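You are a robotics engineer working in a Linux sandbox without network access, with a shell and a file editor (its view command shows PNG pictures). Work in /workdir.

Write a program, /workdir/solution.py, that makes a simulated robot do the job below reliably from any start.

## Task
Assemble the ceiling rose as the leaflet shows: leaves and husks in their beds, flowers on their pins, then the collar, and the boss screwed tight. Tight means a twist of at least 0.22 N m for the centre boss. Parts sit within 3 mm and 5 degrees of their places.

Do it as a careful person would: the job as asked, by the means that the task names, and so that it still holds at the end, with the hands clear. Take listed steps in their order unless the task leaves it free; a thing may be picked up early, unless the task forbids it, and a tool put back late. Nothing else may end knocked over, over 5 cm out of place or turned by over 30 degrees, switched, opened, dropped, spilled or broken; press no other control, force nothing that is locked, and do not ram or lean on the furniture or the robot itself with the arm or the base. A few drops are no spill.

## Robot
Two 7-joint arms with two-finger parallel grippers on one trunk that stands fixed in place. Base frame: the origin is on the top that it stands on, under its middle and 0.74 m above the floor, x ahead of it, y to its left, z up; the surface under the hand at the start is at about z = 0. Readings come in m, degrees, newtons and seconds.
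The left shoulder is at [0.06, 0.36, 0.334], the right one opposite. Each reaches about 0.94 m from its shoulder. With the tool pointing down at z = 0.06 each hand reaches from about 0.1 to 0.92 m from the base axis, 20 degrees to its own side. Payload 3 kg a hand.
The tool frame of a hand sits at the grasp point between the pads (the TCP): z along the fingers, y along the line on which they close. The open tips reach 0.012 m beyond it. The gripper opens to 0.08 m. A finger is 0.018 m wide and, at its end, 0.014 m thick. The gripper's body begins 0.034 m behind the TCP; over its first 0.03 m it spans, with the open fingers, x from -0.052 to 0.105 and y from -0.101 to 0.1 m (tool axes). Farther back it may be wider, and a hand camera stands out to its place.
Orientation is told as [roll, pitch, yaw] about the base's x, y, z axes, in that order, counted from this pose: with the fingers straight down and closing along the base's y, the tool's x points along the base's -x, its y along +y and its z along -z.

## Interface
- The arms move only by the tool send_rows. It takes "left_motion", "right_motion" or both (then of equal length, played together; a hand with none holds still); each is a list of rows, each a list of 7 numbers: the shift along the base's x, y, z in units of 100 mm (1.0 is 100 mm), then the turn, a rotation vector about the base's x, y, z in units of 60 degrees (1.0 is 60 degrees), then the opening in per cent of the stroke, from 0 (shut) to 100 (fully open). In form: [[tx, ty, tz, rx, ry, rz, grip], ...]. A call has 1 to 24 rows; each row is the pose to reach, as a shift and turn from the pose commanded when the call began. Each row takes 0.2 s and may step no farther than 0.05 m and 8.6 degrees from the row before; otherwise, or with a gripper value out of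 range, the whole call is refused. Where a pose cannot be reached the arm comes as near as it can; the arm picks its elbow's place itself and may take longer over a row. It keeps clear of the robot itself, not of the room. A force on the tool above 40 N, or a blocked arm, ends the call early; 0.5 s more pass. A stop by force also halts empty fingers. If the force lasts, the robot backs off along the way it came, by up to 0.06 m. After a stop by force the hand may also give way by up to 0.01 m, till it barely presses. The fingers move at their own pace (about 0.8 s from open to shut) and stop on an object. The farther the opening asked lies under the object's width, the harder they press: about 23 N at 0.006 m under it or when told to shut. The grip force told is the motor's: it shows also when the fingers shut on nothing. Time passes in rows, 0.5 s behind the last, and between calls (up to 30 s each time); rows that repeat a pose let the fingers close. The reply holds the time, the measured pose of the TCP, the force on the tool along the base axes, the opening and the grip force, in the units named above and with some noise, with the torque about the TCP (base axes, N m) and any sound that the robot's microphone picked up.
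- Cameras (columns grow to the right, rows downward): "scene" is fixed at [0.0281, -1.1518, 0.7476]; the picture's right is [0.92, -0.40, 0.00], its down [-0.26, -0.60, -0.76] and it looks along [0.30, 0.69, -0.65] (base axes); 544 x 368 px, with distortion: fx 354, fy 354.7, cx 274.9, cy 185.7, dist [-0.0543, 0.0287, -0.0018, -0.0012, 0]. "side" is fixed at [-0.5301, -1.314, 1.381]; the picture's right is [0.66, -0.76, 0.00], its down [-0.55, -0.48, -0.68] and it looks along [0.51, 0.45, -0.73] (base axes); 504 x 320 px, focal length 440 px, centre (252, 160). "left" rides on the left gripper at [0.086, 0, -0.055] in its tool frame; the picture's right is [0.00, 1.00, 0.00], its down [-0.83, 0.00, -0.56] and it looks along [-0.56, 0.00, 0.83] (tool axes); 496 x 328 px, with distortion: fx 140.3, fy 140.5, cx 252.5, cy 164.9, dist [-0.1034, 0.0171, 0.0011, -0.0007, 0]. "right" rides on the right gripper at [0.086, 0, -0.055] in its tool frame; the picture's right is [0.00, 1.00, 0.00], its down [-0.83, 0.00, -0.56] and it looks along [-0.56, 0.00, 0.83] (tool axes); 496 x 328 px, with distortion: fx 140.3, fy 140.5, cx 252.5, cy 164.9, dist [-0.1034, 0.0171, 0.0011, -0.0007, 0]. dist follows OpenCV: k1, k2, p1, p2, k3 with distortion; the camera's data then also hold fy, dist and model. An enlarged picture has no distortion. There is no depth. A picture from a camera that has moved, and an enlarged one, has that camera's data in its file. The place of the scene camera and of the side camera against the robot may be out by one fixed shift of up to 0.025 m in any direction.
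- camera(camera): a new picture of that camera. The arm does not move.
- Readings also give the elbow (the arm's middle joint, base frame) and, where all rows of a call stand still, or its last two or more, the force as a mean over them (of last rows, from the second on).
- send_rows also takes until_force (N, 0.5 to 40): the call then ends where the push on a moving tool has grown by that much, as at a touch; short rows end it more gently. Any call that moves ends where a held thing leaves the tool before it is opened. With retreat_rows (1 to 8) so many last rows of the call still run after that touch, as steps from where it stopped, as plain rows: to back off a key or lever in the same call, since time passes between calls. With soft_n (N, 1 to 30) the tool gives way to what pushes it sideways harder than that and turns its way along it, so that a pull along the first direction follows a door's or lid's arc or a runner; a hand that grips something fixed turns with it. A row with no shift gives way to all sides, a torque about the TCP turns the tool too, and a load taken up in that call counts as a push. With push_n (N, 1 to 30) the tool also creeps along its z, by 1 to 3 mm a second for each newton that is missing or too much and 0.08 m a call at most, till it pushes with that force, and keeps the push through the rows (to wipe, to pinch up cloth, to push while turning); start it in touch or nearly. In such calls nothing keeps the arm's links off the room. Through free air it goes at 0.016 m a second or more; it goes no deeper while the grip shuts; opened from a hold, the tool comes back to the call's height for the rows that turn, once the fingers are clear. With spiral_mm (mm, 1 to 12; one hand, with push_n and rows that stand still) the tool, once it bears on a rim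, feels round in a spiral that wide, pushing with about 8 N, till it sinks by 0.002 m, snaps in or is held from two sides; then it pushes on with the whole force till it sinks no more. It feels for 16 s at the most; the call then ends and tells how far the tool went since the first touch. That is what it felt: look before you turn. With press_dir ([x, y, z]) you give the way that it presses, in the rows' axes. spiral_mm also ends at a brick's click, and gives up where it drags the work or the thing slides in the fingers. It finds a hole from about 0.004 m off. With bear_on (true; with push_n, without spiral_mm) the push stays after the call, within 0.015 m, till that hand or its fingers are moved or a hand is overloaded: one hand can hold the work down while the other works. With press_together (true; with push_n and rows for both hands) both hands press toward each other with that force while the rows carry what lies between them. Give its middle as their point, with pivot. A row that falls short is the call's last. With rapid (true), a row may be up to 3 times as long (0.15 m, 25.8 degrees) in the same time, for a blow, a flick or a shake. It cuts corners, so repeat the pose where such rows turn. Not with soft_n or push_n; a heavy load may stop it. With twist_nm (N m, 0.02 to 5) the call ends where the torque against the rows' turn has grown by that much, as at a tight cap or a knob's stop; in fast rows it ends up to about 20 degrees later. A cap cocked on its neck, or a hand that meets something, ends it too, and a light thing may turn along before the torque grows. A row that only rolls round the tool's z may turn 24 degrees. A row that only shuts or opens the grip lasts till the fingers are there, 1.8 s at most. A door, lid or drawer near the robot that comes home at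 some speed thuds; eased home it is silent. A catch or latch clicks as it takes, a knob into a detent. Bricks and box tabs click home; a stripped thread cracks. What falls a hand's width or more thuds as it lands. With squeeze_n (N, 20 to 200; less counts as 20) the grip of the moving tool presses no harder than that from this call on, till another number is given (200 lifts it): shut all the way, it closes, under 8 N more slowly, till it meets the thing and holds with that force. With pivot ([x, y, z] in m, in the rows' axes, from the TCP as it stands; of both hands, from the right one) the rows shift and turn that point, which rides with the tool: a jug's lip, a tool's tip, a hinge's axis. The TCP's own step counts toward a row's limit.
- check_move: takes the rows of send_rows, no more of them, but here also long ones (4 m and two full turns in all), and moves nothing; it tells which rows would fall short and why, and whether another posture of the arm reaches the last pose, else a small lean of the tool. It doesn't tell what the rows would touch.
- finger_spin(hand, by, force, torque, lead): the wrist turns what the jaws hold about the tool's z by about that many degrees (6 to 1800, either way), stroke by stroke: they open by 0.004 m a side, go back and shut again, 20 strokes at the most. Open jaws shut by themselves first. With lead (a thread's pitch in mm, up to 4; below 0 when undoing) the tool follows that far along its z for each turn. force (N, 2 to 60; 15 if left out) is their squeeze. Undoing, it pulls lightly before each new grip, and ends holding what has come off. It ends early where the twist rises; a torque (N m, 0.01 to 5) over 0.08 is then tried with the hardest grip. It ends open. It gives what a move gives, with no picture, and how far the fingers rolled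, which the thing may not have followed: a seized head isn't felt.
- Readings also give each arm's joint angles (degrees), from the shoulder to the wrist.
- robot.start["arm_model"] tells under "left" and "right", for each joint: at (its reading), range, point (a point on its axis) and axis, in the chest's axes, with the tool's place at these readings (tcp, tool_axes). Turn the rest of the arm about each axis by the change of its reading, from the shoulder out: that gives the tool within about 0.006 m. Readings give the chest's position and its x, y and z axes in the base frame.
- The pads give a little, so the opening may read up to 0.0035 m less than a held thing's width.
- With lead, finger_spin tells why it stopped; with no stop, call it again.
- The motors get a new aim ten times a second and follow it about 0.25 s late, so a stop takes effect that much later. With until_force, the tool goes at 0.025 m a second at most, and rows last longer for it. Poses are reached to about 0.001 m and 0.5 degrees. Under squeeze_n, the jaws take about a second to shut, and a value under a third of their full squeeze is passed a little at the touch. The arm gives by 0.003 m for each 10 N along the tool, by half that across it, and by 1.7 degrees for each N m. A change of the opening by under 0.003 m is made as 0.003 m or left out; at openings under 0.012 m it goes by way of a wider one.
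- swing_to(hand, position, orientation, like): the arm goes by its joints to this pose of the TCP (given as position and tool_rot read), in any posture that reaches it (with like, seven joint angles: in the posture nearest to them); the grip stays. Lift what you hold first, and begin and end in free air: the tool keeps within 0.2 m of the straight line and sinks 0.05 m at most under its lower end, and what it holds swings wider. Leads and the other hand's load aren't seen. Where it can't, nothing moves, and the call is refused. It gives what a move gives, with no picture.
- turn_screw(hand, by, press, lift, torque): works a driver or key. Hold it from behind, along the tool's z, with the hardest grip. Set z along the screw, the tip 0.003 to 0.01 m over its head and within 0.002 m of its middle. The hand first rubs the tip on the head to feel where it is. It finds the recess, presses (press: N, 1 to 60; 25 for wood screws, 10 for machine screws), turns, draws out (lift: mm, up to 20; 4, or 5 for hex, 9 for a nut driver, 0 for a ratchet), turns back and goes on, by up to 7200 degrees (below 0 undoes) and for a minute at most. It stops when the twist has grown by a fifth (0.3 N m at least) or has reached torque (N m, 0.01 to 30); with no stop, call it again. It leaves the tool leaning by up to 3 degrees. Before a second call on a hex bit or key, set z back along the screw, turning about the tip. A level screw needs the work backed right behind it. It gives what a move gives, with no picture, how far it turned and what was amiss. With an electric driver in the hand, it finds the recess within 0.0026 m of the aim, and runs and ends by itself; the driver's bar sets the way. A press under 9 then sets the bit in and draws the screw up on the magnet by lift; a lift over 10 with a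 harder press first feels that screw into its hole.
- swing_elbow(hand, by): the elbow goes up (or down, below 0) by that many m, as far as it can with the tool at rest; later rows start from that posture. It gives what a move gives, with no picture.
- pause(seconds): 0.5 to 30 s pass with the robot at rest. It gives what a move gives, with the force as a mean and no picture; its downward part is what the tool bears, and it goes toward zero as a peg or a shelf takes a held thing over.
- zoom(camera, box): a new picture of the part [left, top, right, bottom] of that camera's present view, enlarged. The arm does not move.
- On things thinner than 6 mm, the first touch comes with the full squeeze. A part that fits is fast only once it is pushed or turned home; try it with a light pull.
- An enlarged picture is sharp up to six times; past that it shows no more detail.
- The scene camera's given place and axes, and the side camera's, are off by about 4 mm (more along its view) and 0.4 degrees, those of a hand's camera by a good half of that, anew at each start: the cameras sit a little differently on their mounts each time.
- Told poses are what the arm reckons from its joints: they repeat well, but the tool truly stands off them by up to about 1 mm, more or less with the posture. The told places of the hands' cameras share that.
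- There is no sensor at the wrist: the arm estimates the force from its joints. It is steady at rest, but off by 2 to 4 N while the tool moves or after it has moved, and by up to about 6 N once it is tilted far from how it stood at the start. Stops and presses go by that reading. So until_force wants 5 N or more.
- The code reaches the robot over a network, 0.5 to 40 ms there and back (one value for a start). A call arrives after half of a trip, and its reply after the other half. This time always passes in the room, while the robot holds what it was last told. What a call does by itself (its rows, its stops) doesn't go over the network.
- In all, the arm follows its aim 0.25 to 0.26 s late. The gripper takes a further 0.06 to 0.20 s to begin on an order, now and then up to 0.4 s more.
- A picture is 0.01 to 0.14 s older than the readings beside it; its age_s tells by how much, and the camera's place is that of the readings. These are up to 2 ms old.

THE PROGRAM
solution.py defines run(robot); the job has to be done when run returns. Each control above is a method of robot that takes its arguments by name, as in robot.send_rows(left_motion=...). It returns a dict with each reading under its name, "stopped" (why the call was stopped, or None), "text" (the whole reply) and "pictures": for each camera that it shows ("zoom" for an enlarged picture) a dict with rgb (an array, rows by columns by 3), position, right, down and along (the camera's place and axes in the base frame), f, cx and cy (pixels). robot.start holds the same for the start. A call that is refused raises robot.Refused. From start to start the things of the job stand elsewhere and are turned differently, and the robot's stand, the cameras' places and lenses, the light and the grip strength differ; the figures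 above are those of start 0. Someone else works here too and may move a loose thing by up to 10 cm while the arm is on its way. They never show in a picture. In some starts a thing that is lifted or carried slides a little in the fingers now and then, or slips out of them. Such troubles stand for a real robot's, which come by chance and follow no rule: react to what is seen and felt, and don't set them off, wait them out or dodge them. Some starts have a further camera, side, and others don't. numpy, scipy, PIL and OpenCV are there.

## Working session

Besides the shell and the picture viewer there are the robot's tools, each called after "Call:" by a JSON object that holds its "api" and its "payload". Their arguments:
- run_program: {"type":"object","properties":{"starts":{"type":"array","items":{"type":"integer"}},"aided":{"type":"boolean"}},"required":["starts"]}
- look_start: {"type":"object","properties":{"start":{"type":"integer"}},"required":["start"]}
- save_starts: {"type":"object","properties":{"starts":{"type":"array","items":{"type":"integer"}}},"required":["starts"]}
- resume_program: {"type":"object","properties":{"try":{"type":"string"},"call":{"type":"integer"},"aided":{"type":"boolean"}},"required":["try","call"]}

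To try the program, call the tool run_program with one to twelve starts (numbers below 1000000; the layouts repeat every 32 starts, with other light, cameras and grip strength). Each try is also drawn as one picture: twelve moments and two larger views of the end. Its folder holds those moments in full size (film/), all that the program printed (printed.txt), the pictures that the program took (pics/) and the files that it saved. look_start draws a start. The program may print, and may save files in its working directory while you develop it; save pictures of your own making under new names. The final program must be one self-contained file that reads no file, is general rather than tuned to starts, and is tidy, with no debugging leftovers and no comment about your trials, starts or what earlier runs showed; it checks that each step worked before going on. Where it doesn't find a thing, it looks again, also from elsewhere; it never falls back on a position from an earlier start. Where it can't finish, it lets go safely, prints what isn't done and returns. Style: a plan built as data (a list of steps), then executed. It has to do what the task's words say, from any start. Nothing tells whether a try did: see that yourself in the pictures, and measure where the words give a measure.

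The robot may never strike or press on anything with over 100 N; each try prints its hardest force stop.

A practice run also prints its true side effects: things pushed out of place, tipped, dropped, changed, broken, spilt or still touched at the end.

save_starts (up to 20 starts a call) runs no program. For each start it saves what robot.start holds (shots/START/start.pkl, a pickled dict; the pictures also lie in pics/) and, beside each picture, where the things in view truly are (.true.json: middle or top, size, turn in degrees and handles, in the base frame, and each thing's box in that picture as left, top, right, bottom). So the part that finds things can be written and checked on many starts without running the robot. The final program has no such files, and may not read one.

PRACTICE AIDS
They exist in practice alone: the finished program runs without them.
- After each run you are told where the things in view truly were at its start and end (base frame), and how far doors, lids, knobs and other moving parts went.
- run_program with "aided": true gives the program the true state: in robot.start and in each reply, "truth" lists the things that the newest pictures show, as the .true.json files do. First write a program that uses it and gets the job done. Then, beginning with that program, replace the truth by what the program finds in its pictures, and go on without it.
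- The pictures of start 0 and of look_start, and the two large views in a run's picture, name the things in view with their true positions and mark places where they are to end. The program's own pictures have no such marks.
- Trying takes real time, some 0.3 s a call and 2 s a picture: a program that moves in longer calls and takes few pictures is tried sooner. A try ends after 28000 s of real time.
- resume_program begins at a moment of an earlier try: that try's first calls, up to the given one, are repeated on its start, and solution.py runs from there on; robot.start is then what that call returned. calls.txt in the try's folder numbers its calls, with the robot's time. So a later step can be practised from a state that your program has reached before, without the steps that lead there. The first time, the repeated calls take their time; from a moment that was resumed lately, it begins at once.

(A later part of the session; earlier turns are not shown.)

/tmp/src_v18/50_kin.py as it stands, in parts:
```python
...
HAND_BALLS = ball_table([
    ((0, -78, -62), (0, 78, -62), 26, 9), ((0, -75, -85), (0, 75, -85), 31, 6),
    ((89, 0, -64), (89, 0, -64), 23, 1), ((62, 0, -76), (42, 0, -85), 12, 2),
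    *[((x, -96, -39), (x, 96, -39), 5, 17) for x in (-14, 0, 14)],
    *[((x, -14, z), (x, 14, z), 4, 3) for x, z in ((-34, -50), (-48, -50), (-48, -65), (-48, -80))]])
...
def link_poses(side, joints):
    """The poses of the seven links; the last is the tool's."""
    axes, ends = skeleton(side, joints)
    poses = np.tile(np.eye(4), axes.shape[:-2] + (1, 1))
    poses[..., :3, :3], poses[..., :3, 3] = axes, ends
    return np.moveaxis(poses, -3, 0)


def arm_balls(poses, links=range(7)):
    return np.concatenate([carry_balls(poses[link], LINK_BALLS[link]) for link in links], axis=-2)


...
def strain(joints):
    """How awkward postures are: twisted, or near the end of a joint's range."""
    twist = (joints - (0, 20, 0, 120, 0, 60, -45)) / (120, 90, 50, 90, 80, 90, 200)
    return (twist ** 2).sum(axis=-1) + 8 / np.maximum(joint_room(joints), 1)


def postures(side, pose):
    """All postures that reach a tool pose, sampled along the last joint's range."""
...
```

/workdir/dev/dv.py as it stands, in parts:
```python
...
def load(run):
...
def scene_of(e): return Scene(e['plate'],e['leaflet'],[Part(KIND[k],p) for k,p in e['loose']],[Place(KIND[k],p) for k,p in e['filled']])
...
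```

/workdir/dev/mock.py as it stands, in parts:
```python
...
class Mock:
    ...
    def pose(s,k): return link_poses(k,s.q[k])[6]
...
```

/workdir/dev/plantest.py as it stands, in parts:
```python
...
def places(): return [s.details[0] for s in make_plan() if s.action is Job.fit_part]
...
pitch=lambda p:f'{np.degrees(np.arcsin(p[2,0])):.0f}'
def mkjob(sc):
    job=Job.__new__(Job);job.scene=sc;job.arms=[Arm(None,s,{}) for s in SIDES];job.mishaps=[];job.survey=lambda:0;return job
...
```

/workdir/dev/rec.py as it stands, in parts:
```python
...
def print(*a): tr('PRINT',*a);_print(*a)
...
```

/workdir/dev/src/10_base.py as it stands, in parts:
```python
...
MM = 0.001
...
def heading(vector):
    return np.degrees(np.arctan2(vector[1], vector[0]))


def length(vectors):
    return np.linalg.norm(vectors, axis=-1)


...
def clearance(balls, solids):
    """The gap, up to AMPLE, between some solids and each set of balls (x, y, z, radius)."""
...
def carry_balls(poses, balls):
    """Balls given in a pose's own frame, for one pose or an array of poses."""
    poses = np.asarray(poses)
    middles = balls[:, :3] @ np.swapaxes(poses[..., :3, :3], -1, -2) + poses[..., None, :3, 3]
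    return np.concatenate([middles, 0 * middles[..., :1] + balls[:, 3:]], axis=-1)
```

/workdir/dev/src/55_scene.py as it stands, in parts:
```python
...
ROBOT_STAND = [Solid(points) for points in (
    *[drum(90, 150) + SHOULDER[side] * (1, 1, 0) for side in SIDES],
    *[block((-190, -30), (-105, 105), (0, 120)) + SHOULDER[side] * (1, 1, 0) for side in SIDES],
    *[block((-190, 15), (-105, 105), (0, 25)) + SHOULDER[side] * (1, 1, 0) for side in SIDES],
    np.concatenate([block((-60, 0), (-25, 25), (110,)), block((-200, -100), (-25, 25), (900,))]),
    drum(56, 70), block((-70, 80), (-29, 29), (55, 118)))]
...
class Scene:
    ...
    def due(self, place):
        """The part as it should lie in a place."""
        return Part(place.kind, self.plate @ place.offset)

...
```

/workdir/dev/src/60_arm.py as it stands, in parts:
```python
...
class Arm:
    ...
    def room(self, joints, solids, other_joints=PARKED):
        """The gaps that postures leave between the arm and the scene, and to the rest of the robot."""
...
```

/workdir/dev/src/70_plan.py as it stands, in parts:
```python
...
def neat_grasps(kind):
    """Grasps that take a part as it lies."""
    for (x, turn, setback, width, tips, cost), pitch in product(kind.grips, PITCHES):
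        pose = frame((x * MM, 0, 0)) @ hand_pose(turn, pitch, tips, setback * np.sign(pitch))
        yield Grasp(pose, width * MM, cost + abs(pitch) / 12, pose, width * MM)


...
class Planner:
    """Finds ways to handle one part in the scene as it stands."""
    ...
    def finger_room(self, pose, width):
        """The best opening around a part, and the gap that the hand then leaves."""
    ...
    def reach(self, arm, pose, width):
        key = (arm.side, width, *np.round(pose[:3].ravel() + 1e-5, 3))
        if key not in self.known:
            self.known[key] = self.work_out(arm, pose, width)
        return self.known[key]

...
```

Call:
{"api": "run_program", "payload": {"starts": [2,4,5,6,9,10,11,14,18,21], "aided": true}}

```text
start 2: the program ran to its end; ended at 1676 s after 919 calls; force stops 0; side effects: none; picture: runs/021_start2/film.png
truly, at the start (base frame, m): rose backplate middle [0.331, 0.201, 0.041], turned -90.0 degrees; long plaster leaf middle [0.166, 0.465, 0.01], turned -125.0 degrees; small plaster husk middle [0.496, -0.123, 0.011], turned -50.0 degrees; plaster flower middle [0.422, -0.189, 0.008], turned -102.0 degrees; long plaster leaf middle [0.283, 0.471, 0.01], turned -31.0 degrees; small plaster husk middle [0.484, -0.029, 0.011], turned 177.0 degrees; plaster flower middle [0.315, -0.19, 0.008], turned -12.0 degrees; long plaster leaf middle [0.338, 0.638, 0.01], turned 71.0 degrees; small plaster husk middle [0.171, -0.01, 0.011], turned 78.0 degrees; plaster flower middle [0.197, -0.145, 0.008], turned -176.0 degrees; long plaster leaf middle [0.433, 0.411, 0.01], turned 1.0 degrees; small plaster husk middle [0.257, -0.037, 0.011], turned 116.0 degrees; plaster flower middle [0.156, -0.209, 0.008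], turned 154.0 degrees; long plaster leaf middle [0.488, 0.486, 0.01], turned -8.0 degrees; small plaster husk middle [0.552, -0.052, 0.011], turned 11.0 degrees; plaster flower middle [0.401, -0.051, 0.008], turned -38.0 degrees
truly, at the end (base frame, m): rose backplate middle [0.331, 0.201, 0.041], turned -90.0 degrees; long plaster leaf middle [0.402, 0.162, 0.032], turned -29.0 degrees; small plaster husk middle [0.371, 0.133, 0.033], turned -59.0 degrees; plaster flower middle [0.393, 0.095, 0.03], turned -29.0 degrees; long plaster leaf middle [0.329, 0.283, 0.032], turned 91.0 degrees; small plaster husk middle [0.37, 0.27, 0.033], turned 61.0 degrees; plaster flower middle [0.208, 0.201, 0.03], turned -29.0 degrees; long plaster leaf middle [0.261, 0.159, 0.032], turned -149.0 degrees; small plaster husk middle [0.291, 0.269, 0.033], turned 120.0 degrees; plaster flower middle [0.269, 0.306, 0.03], turned 90.0 degrees; long plaster leaf middle [0.402, 0.243, 0.032], turned 30.0 degrees; small plaster husk middle [0.252, 0.201, 0.033], turned -180.0 degrees; plaster flower middle [0.454, 0.202, 0.03], turned 90.0 degrees; long plaster leaf middle [0.261, 0.242, 0.032], turned 150.0 degrees; small plaster husk middle [0.293, 0.133, 0.033], turned -119.0 degrees; plaster flower middle [0.391, 0.308, 0.03], turned 91.0 degrees
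fit leaf 3: a leaf has slipped out of the fingers
fit leaf 4: a leaf has slipped out of the fingers
fit leaf 6: a leaf has escaped the fingers
fit husk 2: a husk has slipped out of the fingers
fit husk 3: a husk has slipped out of the fingers
fit flower 5: a flower has slipped out of the fingers

start 4: the program ran to its end; ended at 2059 s after 1200 calls; force stops 0; side effects: none; picture: runs/021_start4/film.png
truly, at the start (base frame, m): rose backplate middle [0.345, -0.339, 0.041], turned -88.0 degrees; long plaster leaf middle [0.333, 0.128, 0.01], turned 95.0 degrees; small plaster husk middle [0.173, -0.755, 0.011], turned -98.0 degrees; plaster flower middle [0.137, -0.643, 0.008], turned -12.0 degrees; long plaster leaf middle [0.076, -0.166, 0.01], turned -76.0 degrees; small plaster husk middle [0.371, -0.583, 0.011], turned 105.0 degrees; plaster flower middle [0.273, -0.604, 0.008], turned 132.0 degrees; long plaster leaf middle [0.223, -0.031, 0.01], turned -40.0 degrees; small plaster husk middle [0.373, -0.642, 0.011], turned 60.0 degrees; plaster flower middle [0.251, -0.537, 0.008], turned -172.0 degrees; long plaster leaf middle [0.41, -0.042, 0.01], turned 159.0 degrees; small plaster husk middle [0.531, -0.594, 0.011], turned 166.0 degrees; plaster flower middle [0.439, -0.604, 0.008], turned 89.0 degrees; long plaster leaf middle [0.469, 0.101, 0.01], turned -86.0 degrees; small plaster husk middle [0.493, -0.694, 0.011], turned 85.0 degrees; plaster flower middle [0.405, -0.703, 0.008], turned 139.0 degrees
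truly, at the end (base frame, m): rose backplate middle [0.346, -0.339, 0.041], turned -88.0 degrees; long plaster leaf middle [0.274, -0.301, 0.032], turned 152.0 degrees; small plaster husk middle [0.388, -0.405, 0.033], turned -58.0 degrees; plaster flower middle [0.223, -0.344, 0.03], turned 92.0 degrees; long plaster leaf middle [0.276, -0.382, 0.032], turned -148.0 degrees; small plaster husk middle [0.425, -0.336, 0.033], turned 2.0 degrees; plaster flower middle [0.28, -0.236, 0.03], turned -28.0 degrees; long plaster leaf middle [0.415, -0.296, 0.032], turned 33.0 degrees; small plaster husk middle [0.305, -0.272, 0.033], turned 122.0 degrees; plaster flower middle [0.403, -0.23, 0.03], turned -88.0 degrees; long plaster leaf middle [0.418, -0.377, 0.032], turned -28.0 degrees; small plaster husk middle [0.383, -0.269, 0.033], turned 63.0 degrees; plaster flower middle [0.288, -0.448, 0.03], turned -155.0 degrees; long plaster leaf middle [0.342, -0.256, 0.032], turned 92.0 degrees; small plaster husk middle [0.305, -0.582, 0.008], turned 35.0 degrees; plaster flower middle [0.469, -0.334, 0.03], turned -88.0 degrees
fit leaf 5: a leaf has slipped out of the fingers
fit leaf 6: a leaf has slipped out of the fingers
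fit husk 6: a husk has slipped out of the fingers
fit husk 6: a husk has escaped the fingers
fit husk 6: a husk has escaped the fingers
fit husk 6: a husk has escaped the fingers
fit husk 6: a husk has escaped the fingers
FAILED fit husk 6
fit flower 1: a husk has escaped the fingers
fit flower 1: a husk has escaped the fingers
fit flower 1: a husk has escaped the fingers
fit flower 1: a husk has escaped the fingers
fit flower 1: a husk has escaped the fingers
FAILED fit flower 1
fit flower 6: a flower has slipped out of the fingers
fit flower 6: a flower has slipped out of the fingers
check leaves, husks and flowers: a husk does not sit in its place
check leaves, husks and flowers: no husk was to be had
check leaves, husks and flowers: no husk was to be had
check leaves, husks and flowers: a husk has slipped out of the fingers
check leaves, husks and flowers: a husk has slipped out of the fingers
FAILED check leaves, husks and flowers

start 5: the program ran to its end; ended at 2152 s after 1459 calls; force stops 0; side effects: none; picture: runs/021_start5/film.png
truly, at the start (base frame, m): rose backplate middle [0.292, 0.137, 0.041], turned -86.0 degrees; long plaster leaf middle [0.268, 0.35, 0.01], turned 10.0 degrees; small plaster husk middle [0.388, -0.213, 0.011], turned -178.0 degrees; plaster flower middle [0.212, -0.166, 0.008], turned 34.0 degrees; long plaster leaf middle [0.265, 0.426, 0.01], turned 1.0 degrees; small plaster husk middle [0.373, -0.08, 0.011], turned -144.0 degrees; plaster flower middle [0.325, -0.14, 0.008], turned -100.0 degrees; long plaster leaf middle [0.255, 0.49, 0.01], turned 0.0 degrees; small plaster husk middle [0.393, -0.151, 0.011], turned 27.0 degrees; plaster flower middle [0.295, -0.077, 0.008], turned 79.0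 degrees; long plaster leaf middle [0.098, 0.533, 0.01], turned -3.0 degrees; small plaster husk middle [0.255, -0.225, 0.011], turned -175.0 degrees; plaster flower middle [0.458, -0.163, 0.008], turned -72.0 degrees; long plaster leaf middle [0.461, 0.403, 0.01], turned -3.0 degrees; small plaster husk middle [0.13, -0.145, 0.011], turned 163.0 degrees; plaster flower middle [0.393, -0.269, 0.008], turned -1.0 degrees
truly, at the end (base frame, m): rose backplate middle [0.291, 0.137, 0.041], turned -86.0 degrees; long plaster leaf middle [0.365, 0.102, 0.032], turned -26.0 degrees; small plaster husk middle [0.335, 0.073, 0.033], turned -56.0 degrees; plaster flower middle [0.223, 0.239, 0.03], turned -26.0 degrees; long plaster leaf middle [0.218, 0.175, 0.032], turned 154.0 degrees; small plaster husk middle [0.369, 0.143, 0.033], turned 4.0 degrees; plaster flower middle [0.345, 0.249, 0.03], turned -26.0 degrees; long plaster leaf middle [0.222, 0.092, 0.032], turned -146.0 degrees; small plaster husk middle [0.212, 0.133, 0.033], turned -176.0 degrees; plaster flower middle [0.414, 0.145, 0.03], turned -146.0 degrees; long plaster leaf middle [0.297, 0.056, 0.032], turned -85.0 degrees; small plaster husk middle [0.257, 0.067, 0.033], turned -116.0 degrees; plaster flower middle [0.168, 0.13, 0.03], turned -87.0 degrees; long plaster leaf middle [0.359, 0.183, 0.032], turned 34.0 degrees; small plaster husk middle [0.248, 0.203, 0.033], turned 123.0 degrees; plaster flower middle [0.237, 0.026, 0.03], turned 154.0 degrees
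fit leaf 2: a leaf has slipped out of the fingers
fit flower 6: a flower has slipped out of the fingers
fit flower 6: no flower was to be had
fit flower 6: no flower was to be had
fit flower 6: no flower was to be had
fit flower 6: no flower was to be had
FAILED fit flower 6
check leaves, husks and flowers: no flower was to be had
check leaves, husks and flowers: no flower was to be had
check leaves, husks and flowers: no flower was to be had
check leaves, husks and flowers: no flower was to be had
check leaves, husks and flowers: no flower was to be had
FAILED check leaves, husks and flowers
fit the collar: a collar has slipped out of the fingers
check the whole rose: no flower was to be had
FAILED check the whole rose

start 6: the program ran to its end; ended at 1174 s after 691 calls; force stops 0; side effects: none; picture: runs/021_start6/film.png
truly, at the start (base frame, m): rose backplate middle [0.285, -0.103, 0.041], turned -175.0 degrees; long plaster leaf middle [0.305, 0.1, 0.01], turned 0.0 degrees; small plaster husk middle [0.379, -0.612, 0.011], turned -77.0 degrees; plaster flower middle [0.477, -0.407, 0.008], turned -36.0 degrees; long plaster leaf middle [0.401, 0.334, 0.01], turned -143.0 degrees; small plaster husk middle [0.299, -0.485, 0.011], turned -163.0 degrees; plaster flower middle [0.178, -0.344, 0.008], turned -10.0 degrees; long plaster leaf middle [0.184, 0.25, 0.01], turned 158.0 degrees; small plaster husk middle [0.488, -0.191, 0.011], turned -73.0 degrees; plaster flower middle [0.247, -0.394, 0.008], turned -99.0 degrees; long plaster leaf middle [0.433, 0.102, 0.01], turned -1.0 degrees; small plaster husk middle [0.555, -0.488, 0.011], turned 76.0 degrees; plaster flower middle [0.486, -0.339, 0.008], turned -145.0 degrees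; long plaster leaf middle [0.401, 0.208, 0.01], turned 24.0 degrees; small plaster husk middle [0.318, -0.341, 0.011], turned -84.0 degrees; plaster flower middle [0.448, -0.646, 0.008], turned -48.0 degrees
truly, at the end (base frame, m): rose backplate middle [0.285, -0.102, 0.041], turned -175.0 degrees; long plaster leaf middle [0.366, -0.096, 0.032], turned 5.0 degrees; small plaster husk middle [0.356, -0.135, 0.033], turned -25.0 degrees; plaster flower middle [0.184, -0.172, 0.03], turned 125.0 degrees; long plaster leaf middle [0.204, -0.109, 0.032], turned -175.0 degrees; small plaster husk middle [0.214, -0.068, 0.033], turned 154.0 degrees; plaster flower middle [0.396, -0.155, 0.03], turned -56.0 degrees; long plaster leaf middle [0.332, -0.169, 0.032], turned -55.0 degrees; small plaster husk middle [0.351, -0.058, 0.033], turned 34.0 degrees; plaster flower middle [0.275, 0.02, 0.03], turned -55.0 degrees; long plaster leaf middle [0.321, -0.029, 0.032], turned 64.0 degrees; small plaster husk middle [0.292, -0.18, 0.033], turned -86.0 degrees; plaster flower middle [0.387, -0.032, 0.03], turned 65.0 degrees; long plaster leaf middle [0.239, -0.035, 0.032], turned 124.0 degrees; small plaster husk middle [0.279, -0.024, 0.033], turned 94.0 degrees; plaster flower middle [0.295, -0.225, 0.03], turned 4.0 degrees
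fit leaf 6: a leaf has slipped out of the fingers
fit flower 5: the left arm does not reach down there
fit the collar: a collar has slipped out of the fingers

start 9: the program ran to its end; ended at 1420 s after 804 calls; force stops 0; side effects: none; picture: runs/021_start9/film.png
truly, at the start (base frame, m): rose backplate middle [0.343, 0.096, 0.041], turned -91.0 degrees; long plaster leaf middle [0.252, 0.302, 0.01], turned 166.0 degrees; small plaster husk middle [0.516, -0.234, 0.011], turned 2.0 degrees; plaster flower middle [0.398, -0.127, 0.008], turned -157.0 degrees; long plaster leaf middle [0.31, 0.411, 0.01], turned -126.0 degrees; small plaster husk middle [0.448, -0.348, 0.011], turned -83.0 degrees; plaster flower middle [0.371, -0.207, 0.008], turned -14.0 degrees; long plaster leaf middle [0.259, 0.534, 0.01], turned -32.0 degrees; small plaster husk middle [0.311, -0.269, 0.011], turned 70.0 degrees; plaster flower middle [0.329, -0.331, 0.008], turned -146.0 degrees; long plaster leaf middle [0.456, 0.292, 0.01], turned 3.0 degrees; small plaster husk middle [0.468, -0.103, 0.011], turned -37.0 degrees; plaster flower middle [0.125, -0.221, 0.008], turned 74.0 degrees; long plaster leaf middle [0.427, 0.372, 0.01], turned -4.0 degrees; small plaster husk middle [0.342, -0.145, 0.011], turned -89.0 degrees; plaster flower middle [0.645, -0.19, 0.008], turned 21.0 degrees
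truly, at the end (base frame, m): rose backplate middle [0.344, 0.096, 0.041], turned -91.0 degrees; long plaster leaf middle [0.345, 0.179, 0.032], turned 90.0 degrees; small plaster husk middle [0.383, 0.028, 0.033], turned -59.0 degrees; plaster flower middle [0.406, 0.203, 0.03], turned -150.0 degrees; long plaster leaf middle [0.274, 0.138, 0.032], turned 150.0 degrees; small plaster husk middle [0.422, 0.096, 0.033], turned -1.0 degrees; plaster flower middle [0.28, -0.01, 0.03], turned 90.0 degrees; long plaster leaf middle [0.415, 0.054, 0.032], turned -30.0 degrees; small plaster husk middle [0.304, 0.029, 0.033], turned -120.0 degrees; plaster flower middle [0.467, 0.095, 0.03], turned -31.0 degrees; long plaster leaf middle [0.415, 0.138, 0.032], turned 29.0 degrees; small plaster husk middle [0.305, 0.166, 0.033], turned 120.0 degrees; plaster flower middle [0.22, 0.098, 0.03], turned -151.0 degrees; long plaster leaf middle [0.271, 0.056, 0.032], turned -150.0 degrees; small plaster husk middle [0.265, 0.097, 0.033], turned 179.0 degrees; plaster flower middle [0.405, -0.011, 0.03], turned 90.0 degrees
fit husk 3: a husk has slipped out of the fingers
fit flower 3: a flower has slipped out of the fingers
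fit flower 5: a flower has to be taken another way

start 10: the program ran to its end; ended at 2655 s after 1320 calls; force stops 0; side effects: none; picture: runs/021_start10/film.png
truly, at the start (base frame, m): rose backplate middle [0.321, -0.41, 0.041], turned -91.0 degrees; long plaster leaf middle [0.153, -0.17, 0.01], turned -111.0 degrees; small plaster husk middle [0.295, -0.671, 0.011], turned 164.0 degrees; plaster flower middle [0.127, -0.656, 0.008], turned -104.0 degrees; long plaster leaf middle [0.294, -0.182, 0.01], turned -104.0 degrees; small plaster husk middle [0.49, -0.611, 0.011], turned -96.0 degrees; plaster flower middle [0.344, -0.817, 0.008], turned 135.0 degrees; long plaster leaf middle [0.292, -0.003, 0.01], turned -106.0 degrees; small plaster husk middle [0.6, -0.775, 0.011], turned 166.0 degrees; plaster flower middle [0.376, -0.629, 0.008], turned 144.0 degrees; long plaster leaf middle [0.445, -0.2, 0.01], turned 0.0 degrees; small plaster husk middle [0.183, -0.77, 0.011], turned -82.0 degrees; plaster flower middle [0.487, -0.703, 0.008], turned 158.0 degrees; long plaster leaf middle [0.49, -0.136, 0.01], turned -173.0 degrees; small plaster husk middle [0.573, -0.695, 0.011], turned 171.0 degrees; plaster flower middle [0.44, -0.611, 0.008], turned -68.0 degrees
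truly, at the end (base frame, m): rose backplate middle [0.321, -0.41, 0.041], turned -91.0 degrees; long plaster leaf middle [0.153, -0.17, 0.01], turned -111.0 degrees; small plaster husk middle [0.283, -0.342, 0.033], turned 119.0 degrees; plaster flower middle [0.127, -0.656, 0.008], turned -104.0 degrees; long plaster leaf middle [0.322, -0.329, 0.032], turned 90.0 degrees; small plaster husk middle [0.362, -0.342, 0.033], turned 59.0 degrees; plaster flower middle [0.344, -0.817, 0.008], turned 135.0 degrees; long plaster leaf middle [0.292, -0.003, 0.01], turned -106.0 degrees; small plaster husk middle [0.706, -0.771, 0.008], turned -16.0 degrees; plaster flower middle [0.376, -0.629, 0.008], turned 144.0 degrees; long plaster leaf middle [0.393, -0.371, 0.032], turned 29.0 degrees; small plaster husk middle [0.28, -0.478, 0.033], turned -121.0 degrees; plaster flower middle [0.487, -0.703, 0.008], turned 158.0 degrees; long plaster leaf middle [0.319, -0.492, 0.032], turned -91.0 degrees; small plaster husk middle [0.242, -0.409, 0.033], turned 179.0 degrees; plaster flower middle [0.44, -0.611, 0.008], turned -68.0 degrees
fit leaf 2: a leaf has slipped out of the fingers
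fit leaf 3: the right arm finds no free way
fit leaf 3: the right arm finds no free way
fit leaf 3: a leaf has slipped out of the fingers
fit leaf 3: the leaf does not go into its place
fit leaf 3: the leaf does not go into its place
FAILED fit leaf 3
fit leaf 4: the right arm finds no free way
fit leaf 4: the right arm finds no free way
fit leaf 4: the leaf does not go into its place
fit leaf 4: the leaf does not go into its place
fit leaf 4: a leaf has slipped out of the fingers
FAILED fit leaf 4
fit husk 5: a husk has slipped out of the fingers
fit husk 6: a husk has slipped out of the fingers
fit husk 6: no husk was to be had
fit husk 6: no husk was to be had
fit husk 6: no husk was to be had
fit husk 6: no husk was to be had
FAILED fit husk 6

start 11: the program ran to its end; ended at 3291 s after 1798 calls; force stops 0; side effects: none; picture: runs/021_start11/film.png
truly, at the start (base frame, m): rose backplate middle [0.324, -0.42, 0.041], turned -82.0 degrees; long plaster leaf middle [0.33, -0.199, 0.01], turned -8.0 degrees; small plaster husk middle [0.582, -0.715, 0.011], turned 155.0 degrees; plaster flower middle [0.376, -0.71, 0.008], turned -127.0 degrees; long plaster leaf middle [0.265, 0.017, 0.01], turned -97.0 degrees; small plaster husk middle [0.521, -0.796, 0.011], turned -92.0 degrees; plaster flower middle [0.212, -0.893, 0.008], turned -44.0 degrees; long plaster leaf middle [0.387, -0.093, 0.01], turned -18.0 degrees; small plaster husk middle [0.337, -0.945, 0.011], turned -48.0 degrees; plaster flower middle [0.592, -0.655, 0.008], turned 69.0 degrees; long plaster leaf middle [0.555, -0.088, 0.01], turned 169.0 degrees; small plaster husk middle [0.395, -0.648, 0.011], turned 145.0 degrees; plaster flower middle [0.132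, -0.65, 0.008], turned -21.0 degrees; long plaster leaf middle [0.366, 0.042, 0.01], turned -135.0 degrees; small plaster husk middle [0.481, -0.659, 0.011], turned 81.0 degrees; plaster flower middle [0.43, -0.916, 0.008], turned 18.0 degrees
truly, at the end (base frame, m): rose backplate middle [0.324, -0.421, 0.041], turned -82.0 degrees; long plaster leaf middle [0.4, -0.451, 0.032], turned -22.0 degrees; small plaster husk middle [0.294, -0.494, 0.033], turned -112.0 degrees; plaster flower middle [0.37, -0.307, 0.03], turned 38.0 degrees; long plaster leaf middle [0.248, -0.389, 0.032], turned 158.0 degrees; small plaster husk middle [0.373, -0.483, 0.033], turned -52.0 degrees; plaster flower middle [0.277, -0.535, 0.03], turned -22.0 degrees; long plaster leaf middle [0.39, -0.37, 0.032], turned 38.0 degrees; small plaster husk middle [0.276, -0.358, 0.033], turned 127.0 degrees; plaster flower middle [0.446, -0.403, 0.03], turned 38.0 degrees; long plaster leaf middle [0.334, -0.501, 0.032], turned -83.0 degrees; small plaster husk middle [0.401, -0.409, 0.033], turned 8.0 degrees; plaster flower middle [0.248, -0.323, 0.03], turned -21.0 degrees; long plaster leaf middle [0.401, -0.139, 0.01], turned 60.0 degrees; small plaster husk middle [0.246, -0.432, 0.033], turned -172.0 degrees; plaster flower middle [0.399, -0.517, 0.03], turned -141.0 degrees
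fit leaf 1: a leaf has slipped out of the fingers
fit leaf 5: the right arm finds no free way
fit leaf 5: the right arm finds no free way
fit leaf 5: the leaf does not go into its place
fit leaf 5: the right arm finds no free way
fit leaf 5: the right arm finds no free way
FAILED fit leaf 5
fit husk 4: a husk has slipped out of the fingers
fit husk 4: a husk has slipped out of the fingers
fit husk 4: a husk has slipped out of the fingers
fit flower 2: a flower has slipped out of the fingers
check leaves, husks and flowers: the leaf does not go into its place
check leaves, husks and flowers: the leaf does not go into its place
check leaves, husks and flowers: a leaf has slipped out of the fingers
check leaves, husks and flowers: the leaf does not go into its place
check leaves, husks and flowers: the leaf does not go into its place
FAILED check leaves, husks and flowers
check the whole rose: the leaf does not go into its place
FAILED check the whole rose

start 14: the program ran to its end; ended at 1638 s after 922 calls; force stops 0; side effects: none; picture: runs/021_start14/film.png
truly, at the start (base frame, m): rose backplate middle [0.332, -0.398, 0.041], turned -89.0 degrees; long plaster leaf middle [0.244, 0.019, 0.01], turned 20.0 degrees; small plaster husk middle [0.317, -0.649, 0.011], turned -1.0 degrees; plaster flower middle [0.138, -0.497, 0.008], turned -76.0 degrees; long plaster leaf middle [0.109, -0.151, 0.01], turned 106.0 degrees; small plaster husk middle [0.444, -0.794, 0.011], turned -102.0 degrees; plaster flower middle [0.172, -0.743, 0.008], turned -172.0 degrees; long plaster leaf middle [0.437, 0.044, 0.01], turned 125.0 degrees; small plaster husk middle [0.115, -0.654, 0.011], turned -41.0 degrees; plaster flower middle [0.405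, -0.597, 0.008], turned -155.0 degrees; long plaster leaf middle [0.422, -0.189, 0.01], turned 6.0 degrees; small plaster husk middle [0.397, -0.67, 0.011], turned 180.0 degrees; plaster flower middle [0.319, -0.838, 0.008], turned 11.0 degrees; long plaster leaf middle [0.353, -0.099, 0.01], turned 6.0 degrees; small plaster husk middle [0.313, -0.757, 0.011], turned -37.0 degrees; plaster flower middle [0.512, -0.805, 0.008], turned 75.0 degrees
truly, at the end (base frame, m): rose backplate middle [0.332, -0.398, 0.041], turned -89.0 degrees; long plaster leaf middle [0.26, -0.36, 0.032], turned 151.0 degrees; small plaster husk middle [0.371, -0.329, 0.033], turned 61.0 degrees; plaster flower middle [0.392, -0.291, 0.03], turned 31.0 degrees; long plaster leaf middle [0.331, -0.316, 0.032], turned 91.0 degrees; small plaster husk middle [0.254, -0.4, 0.033], turned -179.0 degrees; plaster flower middle [0.269, -0.294, 0.03], turned -148.0 degrees; long plaster leaf middle [0.262, -0.441, 0.032], turned -149.0 degrees; small plaster husk middle [0.291, -0.331, 0.033], turned 121.0 degrees; plaster flower middle [0.456, -0.396, 0.03], turned 151.0 degrees; long plaster leaf middle [0.404, -0.437, 0.032], turned -28.0 degrees; small plaster husk middle [0.411, -0.397, 0.033], turned 1.0 degrees; plaster flower middle [0.209, -0.401, 0.03], turned -29.0 degrees; long plaster leaf middle [0.402, -0.357, 0.032], turned 31.0 degrees; small plaster husk middle [0.295, -0.467, 0.033], turned -119.0 degrees; plaster flower middle [0.273, -0.505, 0.03], turned -28.0 degrees
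fit leaf 2: a leaf has slipped out of the fingers
fit leaf 4: a leaf has slipped out of the fingers
fit leaf 4: a leaf has slipped out of the fingers
fit husk 1: a husk has slipped out of the fingers
fit husk 3: a husk has slipped out of the fingers
fit husk 3: a husk has slipped out of the fingers

start 18: the program ran to its end; ended at 1686 s after 923 calls; force stops 0; side effects: none; picture: runs/021_start18/film.png
truly, at the start (base frame, m): rose backplate middle [0.298, -0.234, 0.041], turned -1.0 degrees; long plaster leaf middle [0.311, 0.035, 0.01], turned -136.0 degrees; small plaster husk middle [0.339, -0.681, 0.011], turned -149.0 degrees; plaster flower middle [0.385, -0.474, 0.008], turned 133.0 degrees; long plaster leaf middle [0.124, 0.074, 0.01], turned -53.0 degrees; small plaster husk middle [0.488, -0.29, 0.011], turned 98.0 degrees; plaster flower middle [0.233, -0.71, 0.008], turned 104.0 degrees; long plaster leaf middle [0.229, 0.156, 0.01], turned -99.0 degrees; small plaster husk middle [0.144, -0.652, 0.011], turned 166.0 degrees; plaster flower middle [0.458, -0.62, 0.008], turned -82.0 degrees; long plaster leaf middle [0.454, -0.017, 0.01], turned 11.0 degrees; small plaster husk middle [0.517, -0.405, 0.011], turned 18.0 degrees; plaster flower middle [0.283, -0.434, 0.008], turned 123.0 degrees; long plaster leaf middle [0.431, 0.071, 0.01], turned 0.0 degrees; small plaster husk middle [0.469, -0.483, 0.011], turned -111.0 degrees; plaster flower middle [0.46, -0.553, 0.008], turned -1.0 degrees
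truly, at the end (base frame, m): rose backplate middle [0.299, -0.234, 0.041], turned -1.0 degrees; long plaster leaf middle [0.341, -0.165, 0.032], turned 58.0 degrees; small plaster husk middle [0.23, -0.272, 0.033], turned -151.0 degrees; plaster flower middle [0.301, -0.11, 0.03], turned -121.0 degrees; long plaster leaf middle [0.338, -0.307, 0.032], turned -61.0 degrees; small plaster husk middle [0.366, -0.274, 0.033], turned -31.0 degrees; plaster flower middle [0.404, -0.297, 0.03], turned -122.0 degrees; long plaster leaf middle [0.257, -0.304, 0.032], turned -121.0 degrees; small plaster husk middle [0.296, -0.314, 0.033], turned -90.0 degrees; plaster flower middle [0.296, -0.358, 0.03], turned 119.0 degrees; long plaster leaf middle [0.381, -0.235, 0.032], turned -1.0 degrees; small plaster husk middle [0.369, -0.196, 0.033], turned 28.0 degrees; plaster flower middle [0.407, -0.175, 0.03], turned 179.0 degrees; long plaster leaf middle [0.26, -0.163, 0.032], turned 119.0 degrees; small plaster husk middle [0.301, -0.154, 0.033], turned 89.0 degrees; plaster flower middle [0.193, -0.17, 0.03], turned -121.0 degrees
fit leaf 1: a leaf has slipped out of the fingers
fit leaf 2: a leaf has slipped out of the fingers
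fit leaf 5: the right arm finds no free way
fit leaf 6: a leaf has slipped out of the fingers
fit flower 3: a flower has slipped out of the fingers
fit flower 5: a flower has slipped out of the fingers

start 21: the program ran to its end; ended at 1943 s after 1050 calls; force stops 0; side effects: none; picture: runs/021_start21/film.png
truly, at the start (base frame, m): rose backplate middle [0.314, 0.078, 0.041], turned -92.0 degrees; long plaster leaf middle [0.3, 0.276, 0.01], turned 0.0 degrees; small plaster husk middle [0.229, -0.133, 0.011], turned -139.0 degrees; plaster flower middle [0.299, -0.145, 0.008], turned 114.0 degrees; long plaster leaf middle [0.215, 0.342, 0.01], turned 12.0 degrees; small plaster husk middle [0.275, -0.205, 0.011], turned 142.0 degrees; plaster flower middle [0.343, -0.453, 0.008], turned 0.0 degrees; long plaster leaf middle [0.269, 0.486, 0.01], turned -2.0 degrees; small plaster husk middle [0.269, -0.364, 0.011], turned 158.0 degrees; plaster flower middle [0.163, -0.415, 0.008], turned -17.0 degrees; long plaster leaf middle [0.443, 0.298, 0.01], turned 2.0 degrees; small plaster husk middle [0.433, -0.441, 0.011], turned 115.0 degrees; plaster flower middle [0.155, -0.193, 0.008], turned 169.0 degrees; long plaster leaf middle [0.475, 0.366, 0.01], turned -3.0 degrees; small plaster husk middle [0.335, -0.302, 0.011], turned -99.0 degrees; plaster flower middle [0.432, -0.223, 0.008], turned 149.0 degrees
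truly, at the end (base frame, m): rose backplate middle [0.314, 0.077, 0.041], turned -92.0 degrees; long plaster leaf middle [0.311, -0.004, 0.032], turned -92.0 degrees; small plaster husk middle [0.355, 0.144, 0.033], turned 58.0 degrees; plaster flower middle [0.379, 0.181, 0.03], turned -152.0 degrees; long plaster leaf middle [0.317, 0.159, 0.032], turned 87.0 degrees; small plaster husk middle [0.278, 0.148, 0.033], turned 119.0 degrees; plaster flower middle [0.37, -0.032, 0.03], turned 27.0 degrees; long plaster leaf middle [0.241, 0.039, 0.032], turned -152.0 degrees; small plaster husk middle [0.271, 0.011, 0.033], turned -122.0 degrees; plaster flower middle [0.437, 0.072, 0.03], turned -153.0 degrees; long plaster leaf middle [0.244, 0.122, 0.032], turned 148.0 degrees; small plaster husk middle [0.393, 0.075, 0.033], turned -3.0 degrees; plaster flower middle [0.256, 0.186, 0.03], turned -32.0 degrees; long plaster leaf middle [0.386, 0.116, 0.032], turned 28.0 degrees; small plaster husk middle [0.235, 0.08, 0.033], turned 177.0 degrees; plaster flower middle [0.247, -0.026, 0.03], turned -93.0 degrees
fit leaf 1: a leaf has slipped out of the fingers
fit leaf 1: a leaf has slipped out of the fingers
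fit leaf 1: a leaf has slipped out of the fingers
fit leaf 4: a leaf has slipped out of the fingers
fit flower 2: a flower has slipped out of the fingers
```

```bash
cd /workdir/runs; grep -n "" 021_start11/trace.txt | sed -n '/fit leaf 4/,$p' | head -0; grep -n -m1 -B14 -A42 "fit leaf 5" 021_start11/trace.txt | cut -c1-190
```

```text
50-302s #194  plate p42 [0.2 0.9 0.  0. ]
51-302s #195  load p43 True [-0.   0.3  0.3  0.1  0.2 -0.3] gap 36.5
52-309s #199  lower True [-0.4  0.2  0.6] F [-3.1  3.1  3.1]
53-309s #200  load p44 True [-0.1  0.1  0.   0.  -0.3  0. ] gap 36.5
54-314s #204  plate p45 [ 0.2 -0.3  0.  -0.1]
55-314s #204  SEATED leaf p45 [ 0.2 -0.4  0.  -0.  -0.   0. ] 
56-314s #204 == leaf right [364.7  42.1] -> [ 259.2 -470.    21.5] pitch 30   cost 13.5
57-322s #208  part p46 [-0.7  0.6 -0.3]
58-330s #213  lower True [ 0.4 -0.3  0.4] F [ 0.  -1.6 -1.2]
59-331s #214  shut 36.5 31.7
60-337s #217 REFUSED swing_to it found no way there; nothing moved [  91.4   66.3 -105.8  150.7   34.2   74.6  -89.8]
61-337s #218 REFUSED swing_to it found no way there; nothing moved [  76.9   60.7 -109.6  129.3   25.7   83.7  -90.9]
62-337s #219 REFUSED swing_to it found no way there; nothing moved [  91.4   66.3 -105.8  150.7   34.2   74.6  -89.8]
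63-337s #220 REFUSED swing_to it found no way there; nothing moved [  76.9   60.7 -109.6  129.3   25.7   83.7  -90.9]
64:348s #228 PRINT fit leaf 5: the right arm finds no free way
65-348s #229 REFUSED swing_to it found no way there; nothing moved [  76.9   60.7 -109.6  129.3   25.7   83.7  -90.9]
66-350s #231 REFUSED swing_to it found no way there; nothing moved [  91.4   66.3 -105.8  150.7   34.2   74.6  -89.8]
67-350s #232 REFUSED swing_to it found no way there; nothing moved [  76.9   60.7 -109.6  129.3   25.7   83.7  -90.9]
68-350s #233 REFUSED swing_to it found no way there; nothing moved [  91.4   66.3 -105.8  150.7   34.2   74.6  -89.8]
69-350s #234 REFUSED swing_to it found no way there; nothing moved [  76.9   60.7 -109.6  129.3   25.7   83.7  -90.9]
70-361s #242 PRINT fit leaf 5: the right arm finds no free way
71-361s #243  load p47 True [-1.4 -0.3  1.4 -0.2  3.8  0.4] gap 36.5
72-361s #243  aside [ 388.6 -146.8   23.7] tool tilt 26 part tilt 0 cost 0.9
73-372s #249  lower True [ 0.1 -0.  -0.2] F [-2.9 -1.3 -0.5]
74-377s #252 == leaf right [554.1 -88.6] -> [ 259.2 -470.    21.5] pitch 52   cost 28.3
75-393s #255  part p48 [-1.5 -0.7  0.4]
76-401s #260  lower True [0.  0.1 0.5] F [-0.2  0.2 -0.2]
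77-402s #261  shut 36.8 32.5
78-405s #263  load p49 True [-0.3 -0.   0.4 -0.2 -0.   0.1] gap 36.8
79-405s #263  aside [376.  -19.8  22.2] tool tilt 52 part tilt 0 cost 1.5
80-421s #270  lower True [ 0.3 -0.2  0.5] F [-1.8 -2.2  2.5]
81-426s #273 == leaf right [360.3 -20. ] -> [ 259.2 -470.    21.5] pitch 52   cost 25.4
82-439s #276  part p50 [-0.1  0.  -0.6]
83-448s #281  lower True [ 0.  -0.2 -0.6] F [-0.1 -1.2 -0.8]
84-449s #282  shut 36.8 31.7
85-452s #284  load p51 True [-0.1  0.   0.6 -0.1 -0.3  0.1] gap 36.8
86-452s #284  aside [376.5 -20.   21. ] tool tilt 52 part tilt 0 cost 1.7
87-462s #290  lower True [-0.2 -0.   0.2] F [-1.3  1.1 -1.4]
88-467s #293 == leaf right [359.8 -19.8] -> [ 259.2 -470.    21.5] pitch 52   cost 25.4
89-480s #296  part p52 [ 0.7 -0.2  0. ]
90-488s #301  lower True [ 0.2 -0.5  0.1] F [-1.1  0.2  1.3]
91-490s #302  shut 36.8 31.6
92-493s #304  load p53 True [ 0.   0.   0.9 -0.  -0.5  0. ] gap 36.8
93-493s #304  aside [376.7 -20.2  21.8] tool tilt 53 part tilt 0 cost 1.6
94-502s #310  lower True [ 0.1 -0.6  0.1] F [0.9 0.2 1.9]
95-508s #313 == leaf right [360.1 -20.3] -> [ 259.2 -470.    21.5] pitch 52   cost 25.4
96-520s #316  part p54 [ 0.4 -0.4 -0.1]
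97-529s #321  lower True [-0.  -0.2  0. ] F [-1.6  0.5  0.3]
98-530s #322  shut 36.8 32.4
99-533s #324  load p55 True [-0.2  0.1  0.7 -0.  -0.6  0. ] gap 36.8
100-533s #324  aside [376.5 -20.1  21.7] tool tilt 53 part tilt 0 cost 1.6
101-542s #330  lower True [ 0.4  0.  -0.3] F [ 1.3 -1.4 -1.4]
102-548s #333 == leaf right [360.4 -19.8] -> [ 259.2 -470.    21.5] pitch 52   cost 25.4
103-560s #336  part p56 [ 0.1 -0.2  0. ]
104-568s #341  lower True [-0.1 -0.   0.1] F [ 0.5 -0.7 -0.3]
105-570s #342  shut 36.8 31.9
106-573s #344  load p57 True [-0.4  0.5 -0.2  0.1 -0.2 -0.1] gap 36.8
```

```bash
cd /workdir/runs; for s in 10 18 6; do echo "== $s"; grep -E "REFUSED|no free way|reach down" 021_start$s/trace.txt | cut -c1-130 | awk '!s[substr($0,index($0,"REFUSED"))]++' | head -14; done; grep "== leaf" 021_start10/trace.txt | head -12 | cut -c1-120; ls 021_start11; sed -n 205,228p 021_start11/calls.txt | cut -c1-250
```

```text
== 10
22s #14 REFUSED swing_to it found no way there; nothing moved [ 10. -55.   0. 100.   0. 110. -45.]
273s #172 REFUSED swing_to it found no way there; nothing moved [  99.5   42.8 -114.7  146.    36.4   92.6  -13.7]
273s #173 REFUSED swing_to it found no way there; nothing moved [  85.8   32.  -107.6  120.3   29.8  103.2   -4.4]
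282s #183 PRINT fit leaf 3: the right arm finds no free way
294s #197 PRINT fit leaf 3: the right arm finds no free way
1201s #543 REFUSED swing_to it found no way there; nothing moved [  94.4   61.3 -107.4  150.    30.3   78.   -77.3]
1201s #544 REFUSED swing_to it found no way there; nothing moved [  77.8   54.4 -107.8  125.6   22.    87.9  -77.4]
1212s #554 PRINT fit leaf 4: the right arm finds no free way
1224s #568 PRINT fit leaf 4: the right arm finds no free way
== 18
17s #13 REFUSED swing_to it found no way there; nothing moved [ 10. -55.   0. 100.   0. 110. -45.]
401s #266 REFUSED swing_to it found no way there; nothing moved [ 118.2   43.9 -106.1  122.8   16.1   90.8  -61.6]
410s #275 PRINT fit leaf 5: the right arm finds no free way
648s #425 REFUSED swing_to it found no way there; nothing moved [ 135.6   44.7 -111.3  144.9   29.2   89.2  -32.5]
1229s #748 REFUSED swing_to it found no way there; nothing moved [ 76.4  39.7  -5.6 104.7 -47.3 102.  -28.6]
1229s #749 REFUSED swing_to it found no way there; nothing moved [ 77.5  30.   -5.  114.5 -46.8 103.1 -27.5]
1229s #750 REFUSED swing_to it found no way there; nothing moved [ 78.7  19.1  -4.5 121.5 -46.8 106.9 -29.2]
1229s #751 REFUSED swing_to it found no way there; nothing moved [ 79.7   9.3  -4.4 119.8 -49.7 115.5 -37.6]
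== 6
4s #3 REFUSED swing_to it found no way there; nothing moved [ 10. -55.   0. 100.   0. 110. -45.]
652s #446 REFUSED swing_to it found no way there; nothing moved [ 73.6  57.4   4.1  60.7  -3.9  62.  -82. ]
652s #447 REFUSED swing_to it found no way there; nothing moved [ 72.8  44.3   4.4  78.1  -3.7  57.7 -81.7]
652s #448 REFUSED swing_to it found no way there; nothing moved [ 71.7  28.6   5.1  95.3  -2.9  56.2 -81.8]
674s #470 REFUSED swing_to it found no way there; nothing moved [ 35.2  -3.1  22.8 156.    3.1  26.8 -59.9]
782s #541 PRINT fit flower 5: the left arm does not reach down there
114s #77 == leaf right [ 445.6 -201.7] -> [ 393.5 -371.2   21.5] pitch 10   cost 3.9
150s #103 == leaf left [ 294.2 -182.9] -> [ 323.1 -328.4   21.5] pitch 0   cost 5.4
200s #135 == leaf left [ 293.4 -185.2] -> [ 323.1 -328.4   21.5] pitch 0   cost 5.5
250s #159 == leaf right [ 490.9 -137.3] -> [ 251.3 -369.5   21.5] pitch 30   cost 13.1
311s #207 == leaf right [472.7 -56.8] -> [ 251.3 -369.5   21.5] pitch 30   cost 36.8
367s #227 == leaf right [400.1 -51.3] -> [ 251.3 -369.5   21.5] pitch 30   cost 36.8
417s #247 == leaf right [400.3 -51.1] -> [ 251.3 -369.5   21.5] pitch 30   cost 36.8
467s #267 == leaf right [400.2 -51.2] -> [ 251.3 -369.5   21.5] pitch 30   cost 36.8
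519s #291 == leaf right [397.3 -51.4] -> [ 251.3 -369.5   21.5] pitch 30   cost 36.8
579s #311 == leaf right [400.4 -51.3] -> [ 251.3 -369.5   21.5] pitch 30   cost 36.8
631s #331 == leaf right [399.8 -51.2] -> [ 251.3 -369.5   21.5] pitch 30   cost 36.8
683s #351 == leaf right [400.  -50.8] -> [ 251.3 -369.5   21.5] pitch 30   cost 36.8
calls.txt
film
film.png
log.pkl
pics
printed.txt
solution.py
trace.txt
205 323.1 s check_move
206 325.0 s send_rows
207 327.1 s send_rows
208 329.8 s send_rows
209 331.4 s send_rows
210 334.4 s send_rows
211 337.4 s swing_to
212 337.8 s check_move
213 341.7 s send_rows
214 341.7 s check_move
215 344.0 s send_rows
216 344.0 s check_move
217 346.1 s send_rows
218 346.1 s check_move
219 348.3 s send_rows
220 350.4 s swing_to
221 350.7 s check_move
222 354.6 s send_rows
223 354.6 s check_move
224 357.0 s send_rows
225 357.0 s check_move
226 359.1 s send_rows
227 359.1 s check_move
228 361.2 s send_rows
```

```bash
cd /workdir/dev; export OMP_NUM_THREADS=1; cat > t28.py <<'E'
# postures for a leaf place
from plantest import *
np.set_printoptions(precision=0)
L=load(sys.argv[1]);e=L[int(sys.argv[2])];sc=scene_of(e);xy=np.array([float(sys.argv[3]),float(sys.argv[4])])*MM
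pl=min(places(),key=lambda p:length(sc.due(p).pose[:2,3]-xy));job=mkjob(sc);P=Planner(sc,sc.due(pl),[]);print(sc.plate[:2,3]/MM,e['q'])
for arm in job.arms:
  for g in neat_grasps(pl.kind):
    T=sc.due(pl).pose@g.pose;Q=postures(arm.side,T);r=P.reach(arm,T,g.width)
    if not len(Q): continue
    Q=Q[np.argsort(strain(Q))];q=Q[0];Lp=link_poses(arm.side,q);outer=np.concatenate([arm_balls(Lp,range(2,7)),carry_balls(Lp[6],HAND_BALLS)])
    print(arm.side,'turn',round(heading(g.pose[:,1])-90),'pitch',pitch(g.pose),len(Q),q,f'strain {strain(q):.1f} fing {P.finger_room(T,g.width)[1]/MM:.0f} room',np.array(arm.room(q,P.solids))/MM,'stand',round(clearance(outer,ROBOT_STAND)/MM),'|',r and (r.joints,round(float(r.cost),1)))
E
python t28.py 021_start11 46 259 -470
```

```text
[ 324. -420.] {'left': [11.1, -54.9, -0.2, 99.9, -0.5, 110.1, -44.4], 'right': [43.3, 29.0, 8.8, 107.9, -0.6, 73.3, 7.8]}
right turn 0 pitch 0 15 [-10.  10.   0. 170.  99.  -0.  34.] strain 4.5 fing -2 room [25. 25.] stand 25 | None
right turn 0 pitch 10 57 [-29.   7.  10. 170. 107.   8.  16.] strain 4.8 fing 14 room [25. 25.] stand 25 | None
right turn 0 pitch 20 60 [-122.   29.   40.  168. -111.    1. -190.] strain 6.3 fing 21 room [25. 17.] stand 22 | None
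right turn 0 pitch -20 20 [ 87.  54. -66. 171.  82.  43.  78.] strain 6.8 fing -18 room [25. 25.] stand 25 | None
right turn 0 pitch -30 50 [ -21.    5.   -3.  170.  -55.   32. -188.] strain 3.6 fing -14 room [23. 25.] stand 25 | None
right turn 0 pitch 52 24 [-76.  12.  13. 170.  81.  49.  -2.] strain 3.9 fing 14 room [25. 14.] stand 14 | (array([-145.,  -58.,   77.,  173.,   77.,  112.,    4.]), 18.5)
right turn 0 pitch 60 48 [-52.  18. -14. 167.  79.  63.  -6.] strain 2.7 fing 6 room [25. 14.] stand 14 | (array([ 21.,  59., -94., 169.,  75., 121.,  -4.]), 10.5)
right turn -180 pitch 0 15 [ -10.   10.    0.  170.   99.   -0. -146.] strain 4.6 fing 9 room [25. 25.] stand 25 | None
right turn -180 pitch -10 57 [ -29.    7.   10.  170.  107.    8. -164.] strain 5.1 fing 17 room [25. 25.] stand 25 | None
right turn -180 pitch 20 20 [  87.   54.  -66.  171.   82.   43. -102.] strain 6.5 fing 11 room [25. 25.] stand 25 | None
right turn -180 pitch -20 60 [-122.   29.   40.  168. -111.    1.  -10.] strain 5.8 fing 21 room [25. 17.] stand 22 | None
right turn -180 pitch 30 50 [-21.   5.  -3. 170. -55.  32.  -8.] strain 3.2 fing 6 room [23. 25.] stand 25 | (array([ 32., -31., -50., 170., -49.,  67., -12.]), 8.5)
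right turn -180 pitch 42 104 [-12.  10.  -3. 165. -48.  45.  -6.] strain 1.6 fing -4 room [ 7. 25.] stand 25 | None
right turn -180 pitch 52 104 [ -9.  16.  -1. 160. -45.  55.  -4.] strain 1.1 fing -7 room [-11.  25.] stand 25 | None
right turn -180 pitch 60 103 [ -1.  21.  -5. 156. -41.  61.  -4.] strain 0.9 fing -12 room [-22.  25.] stand 25 | None
```

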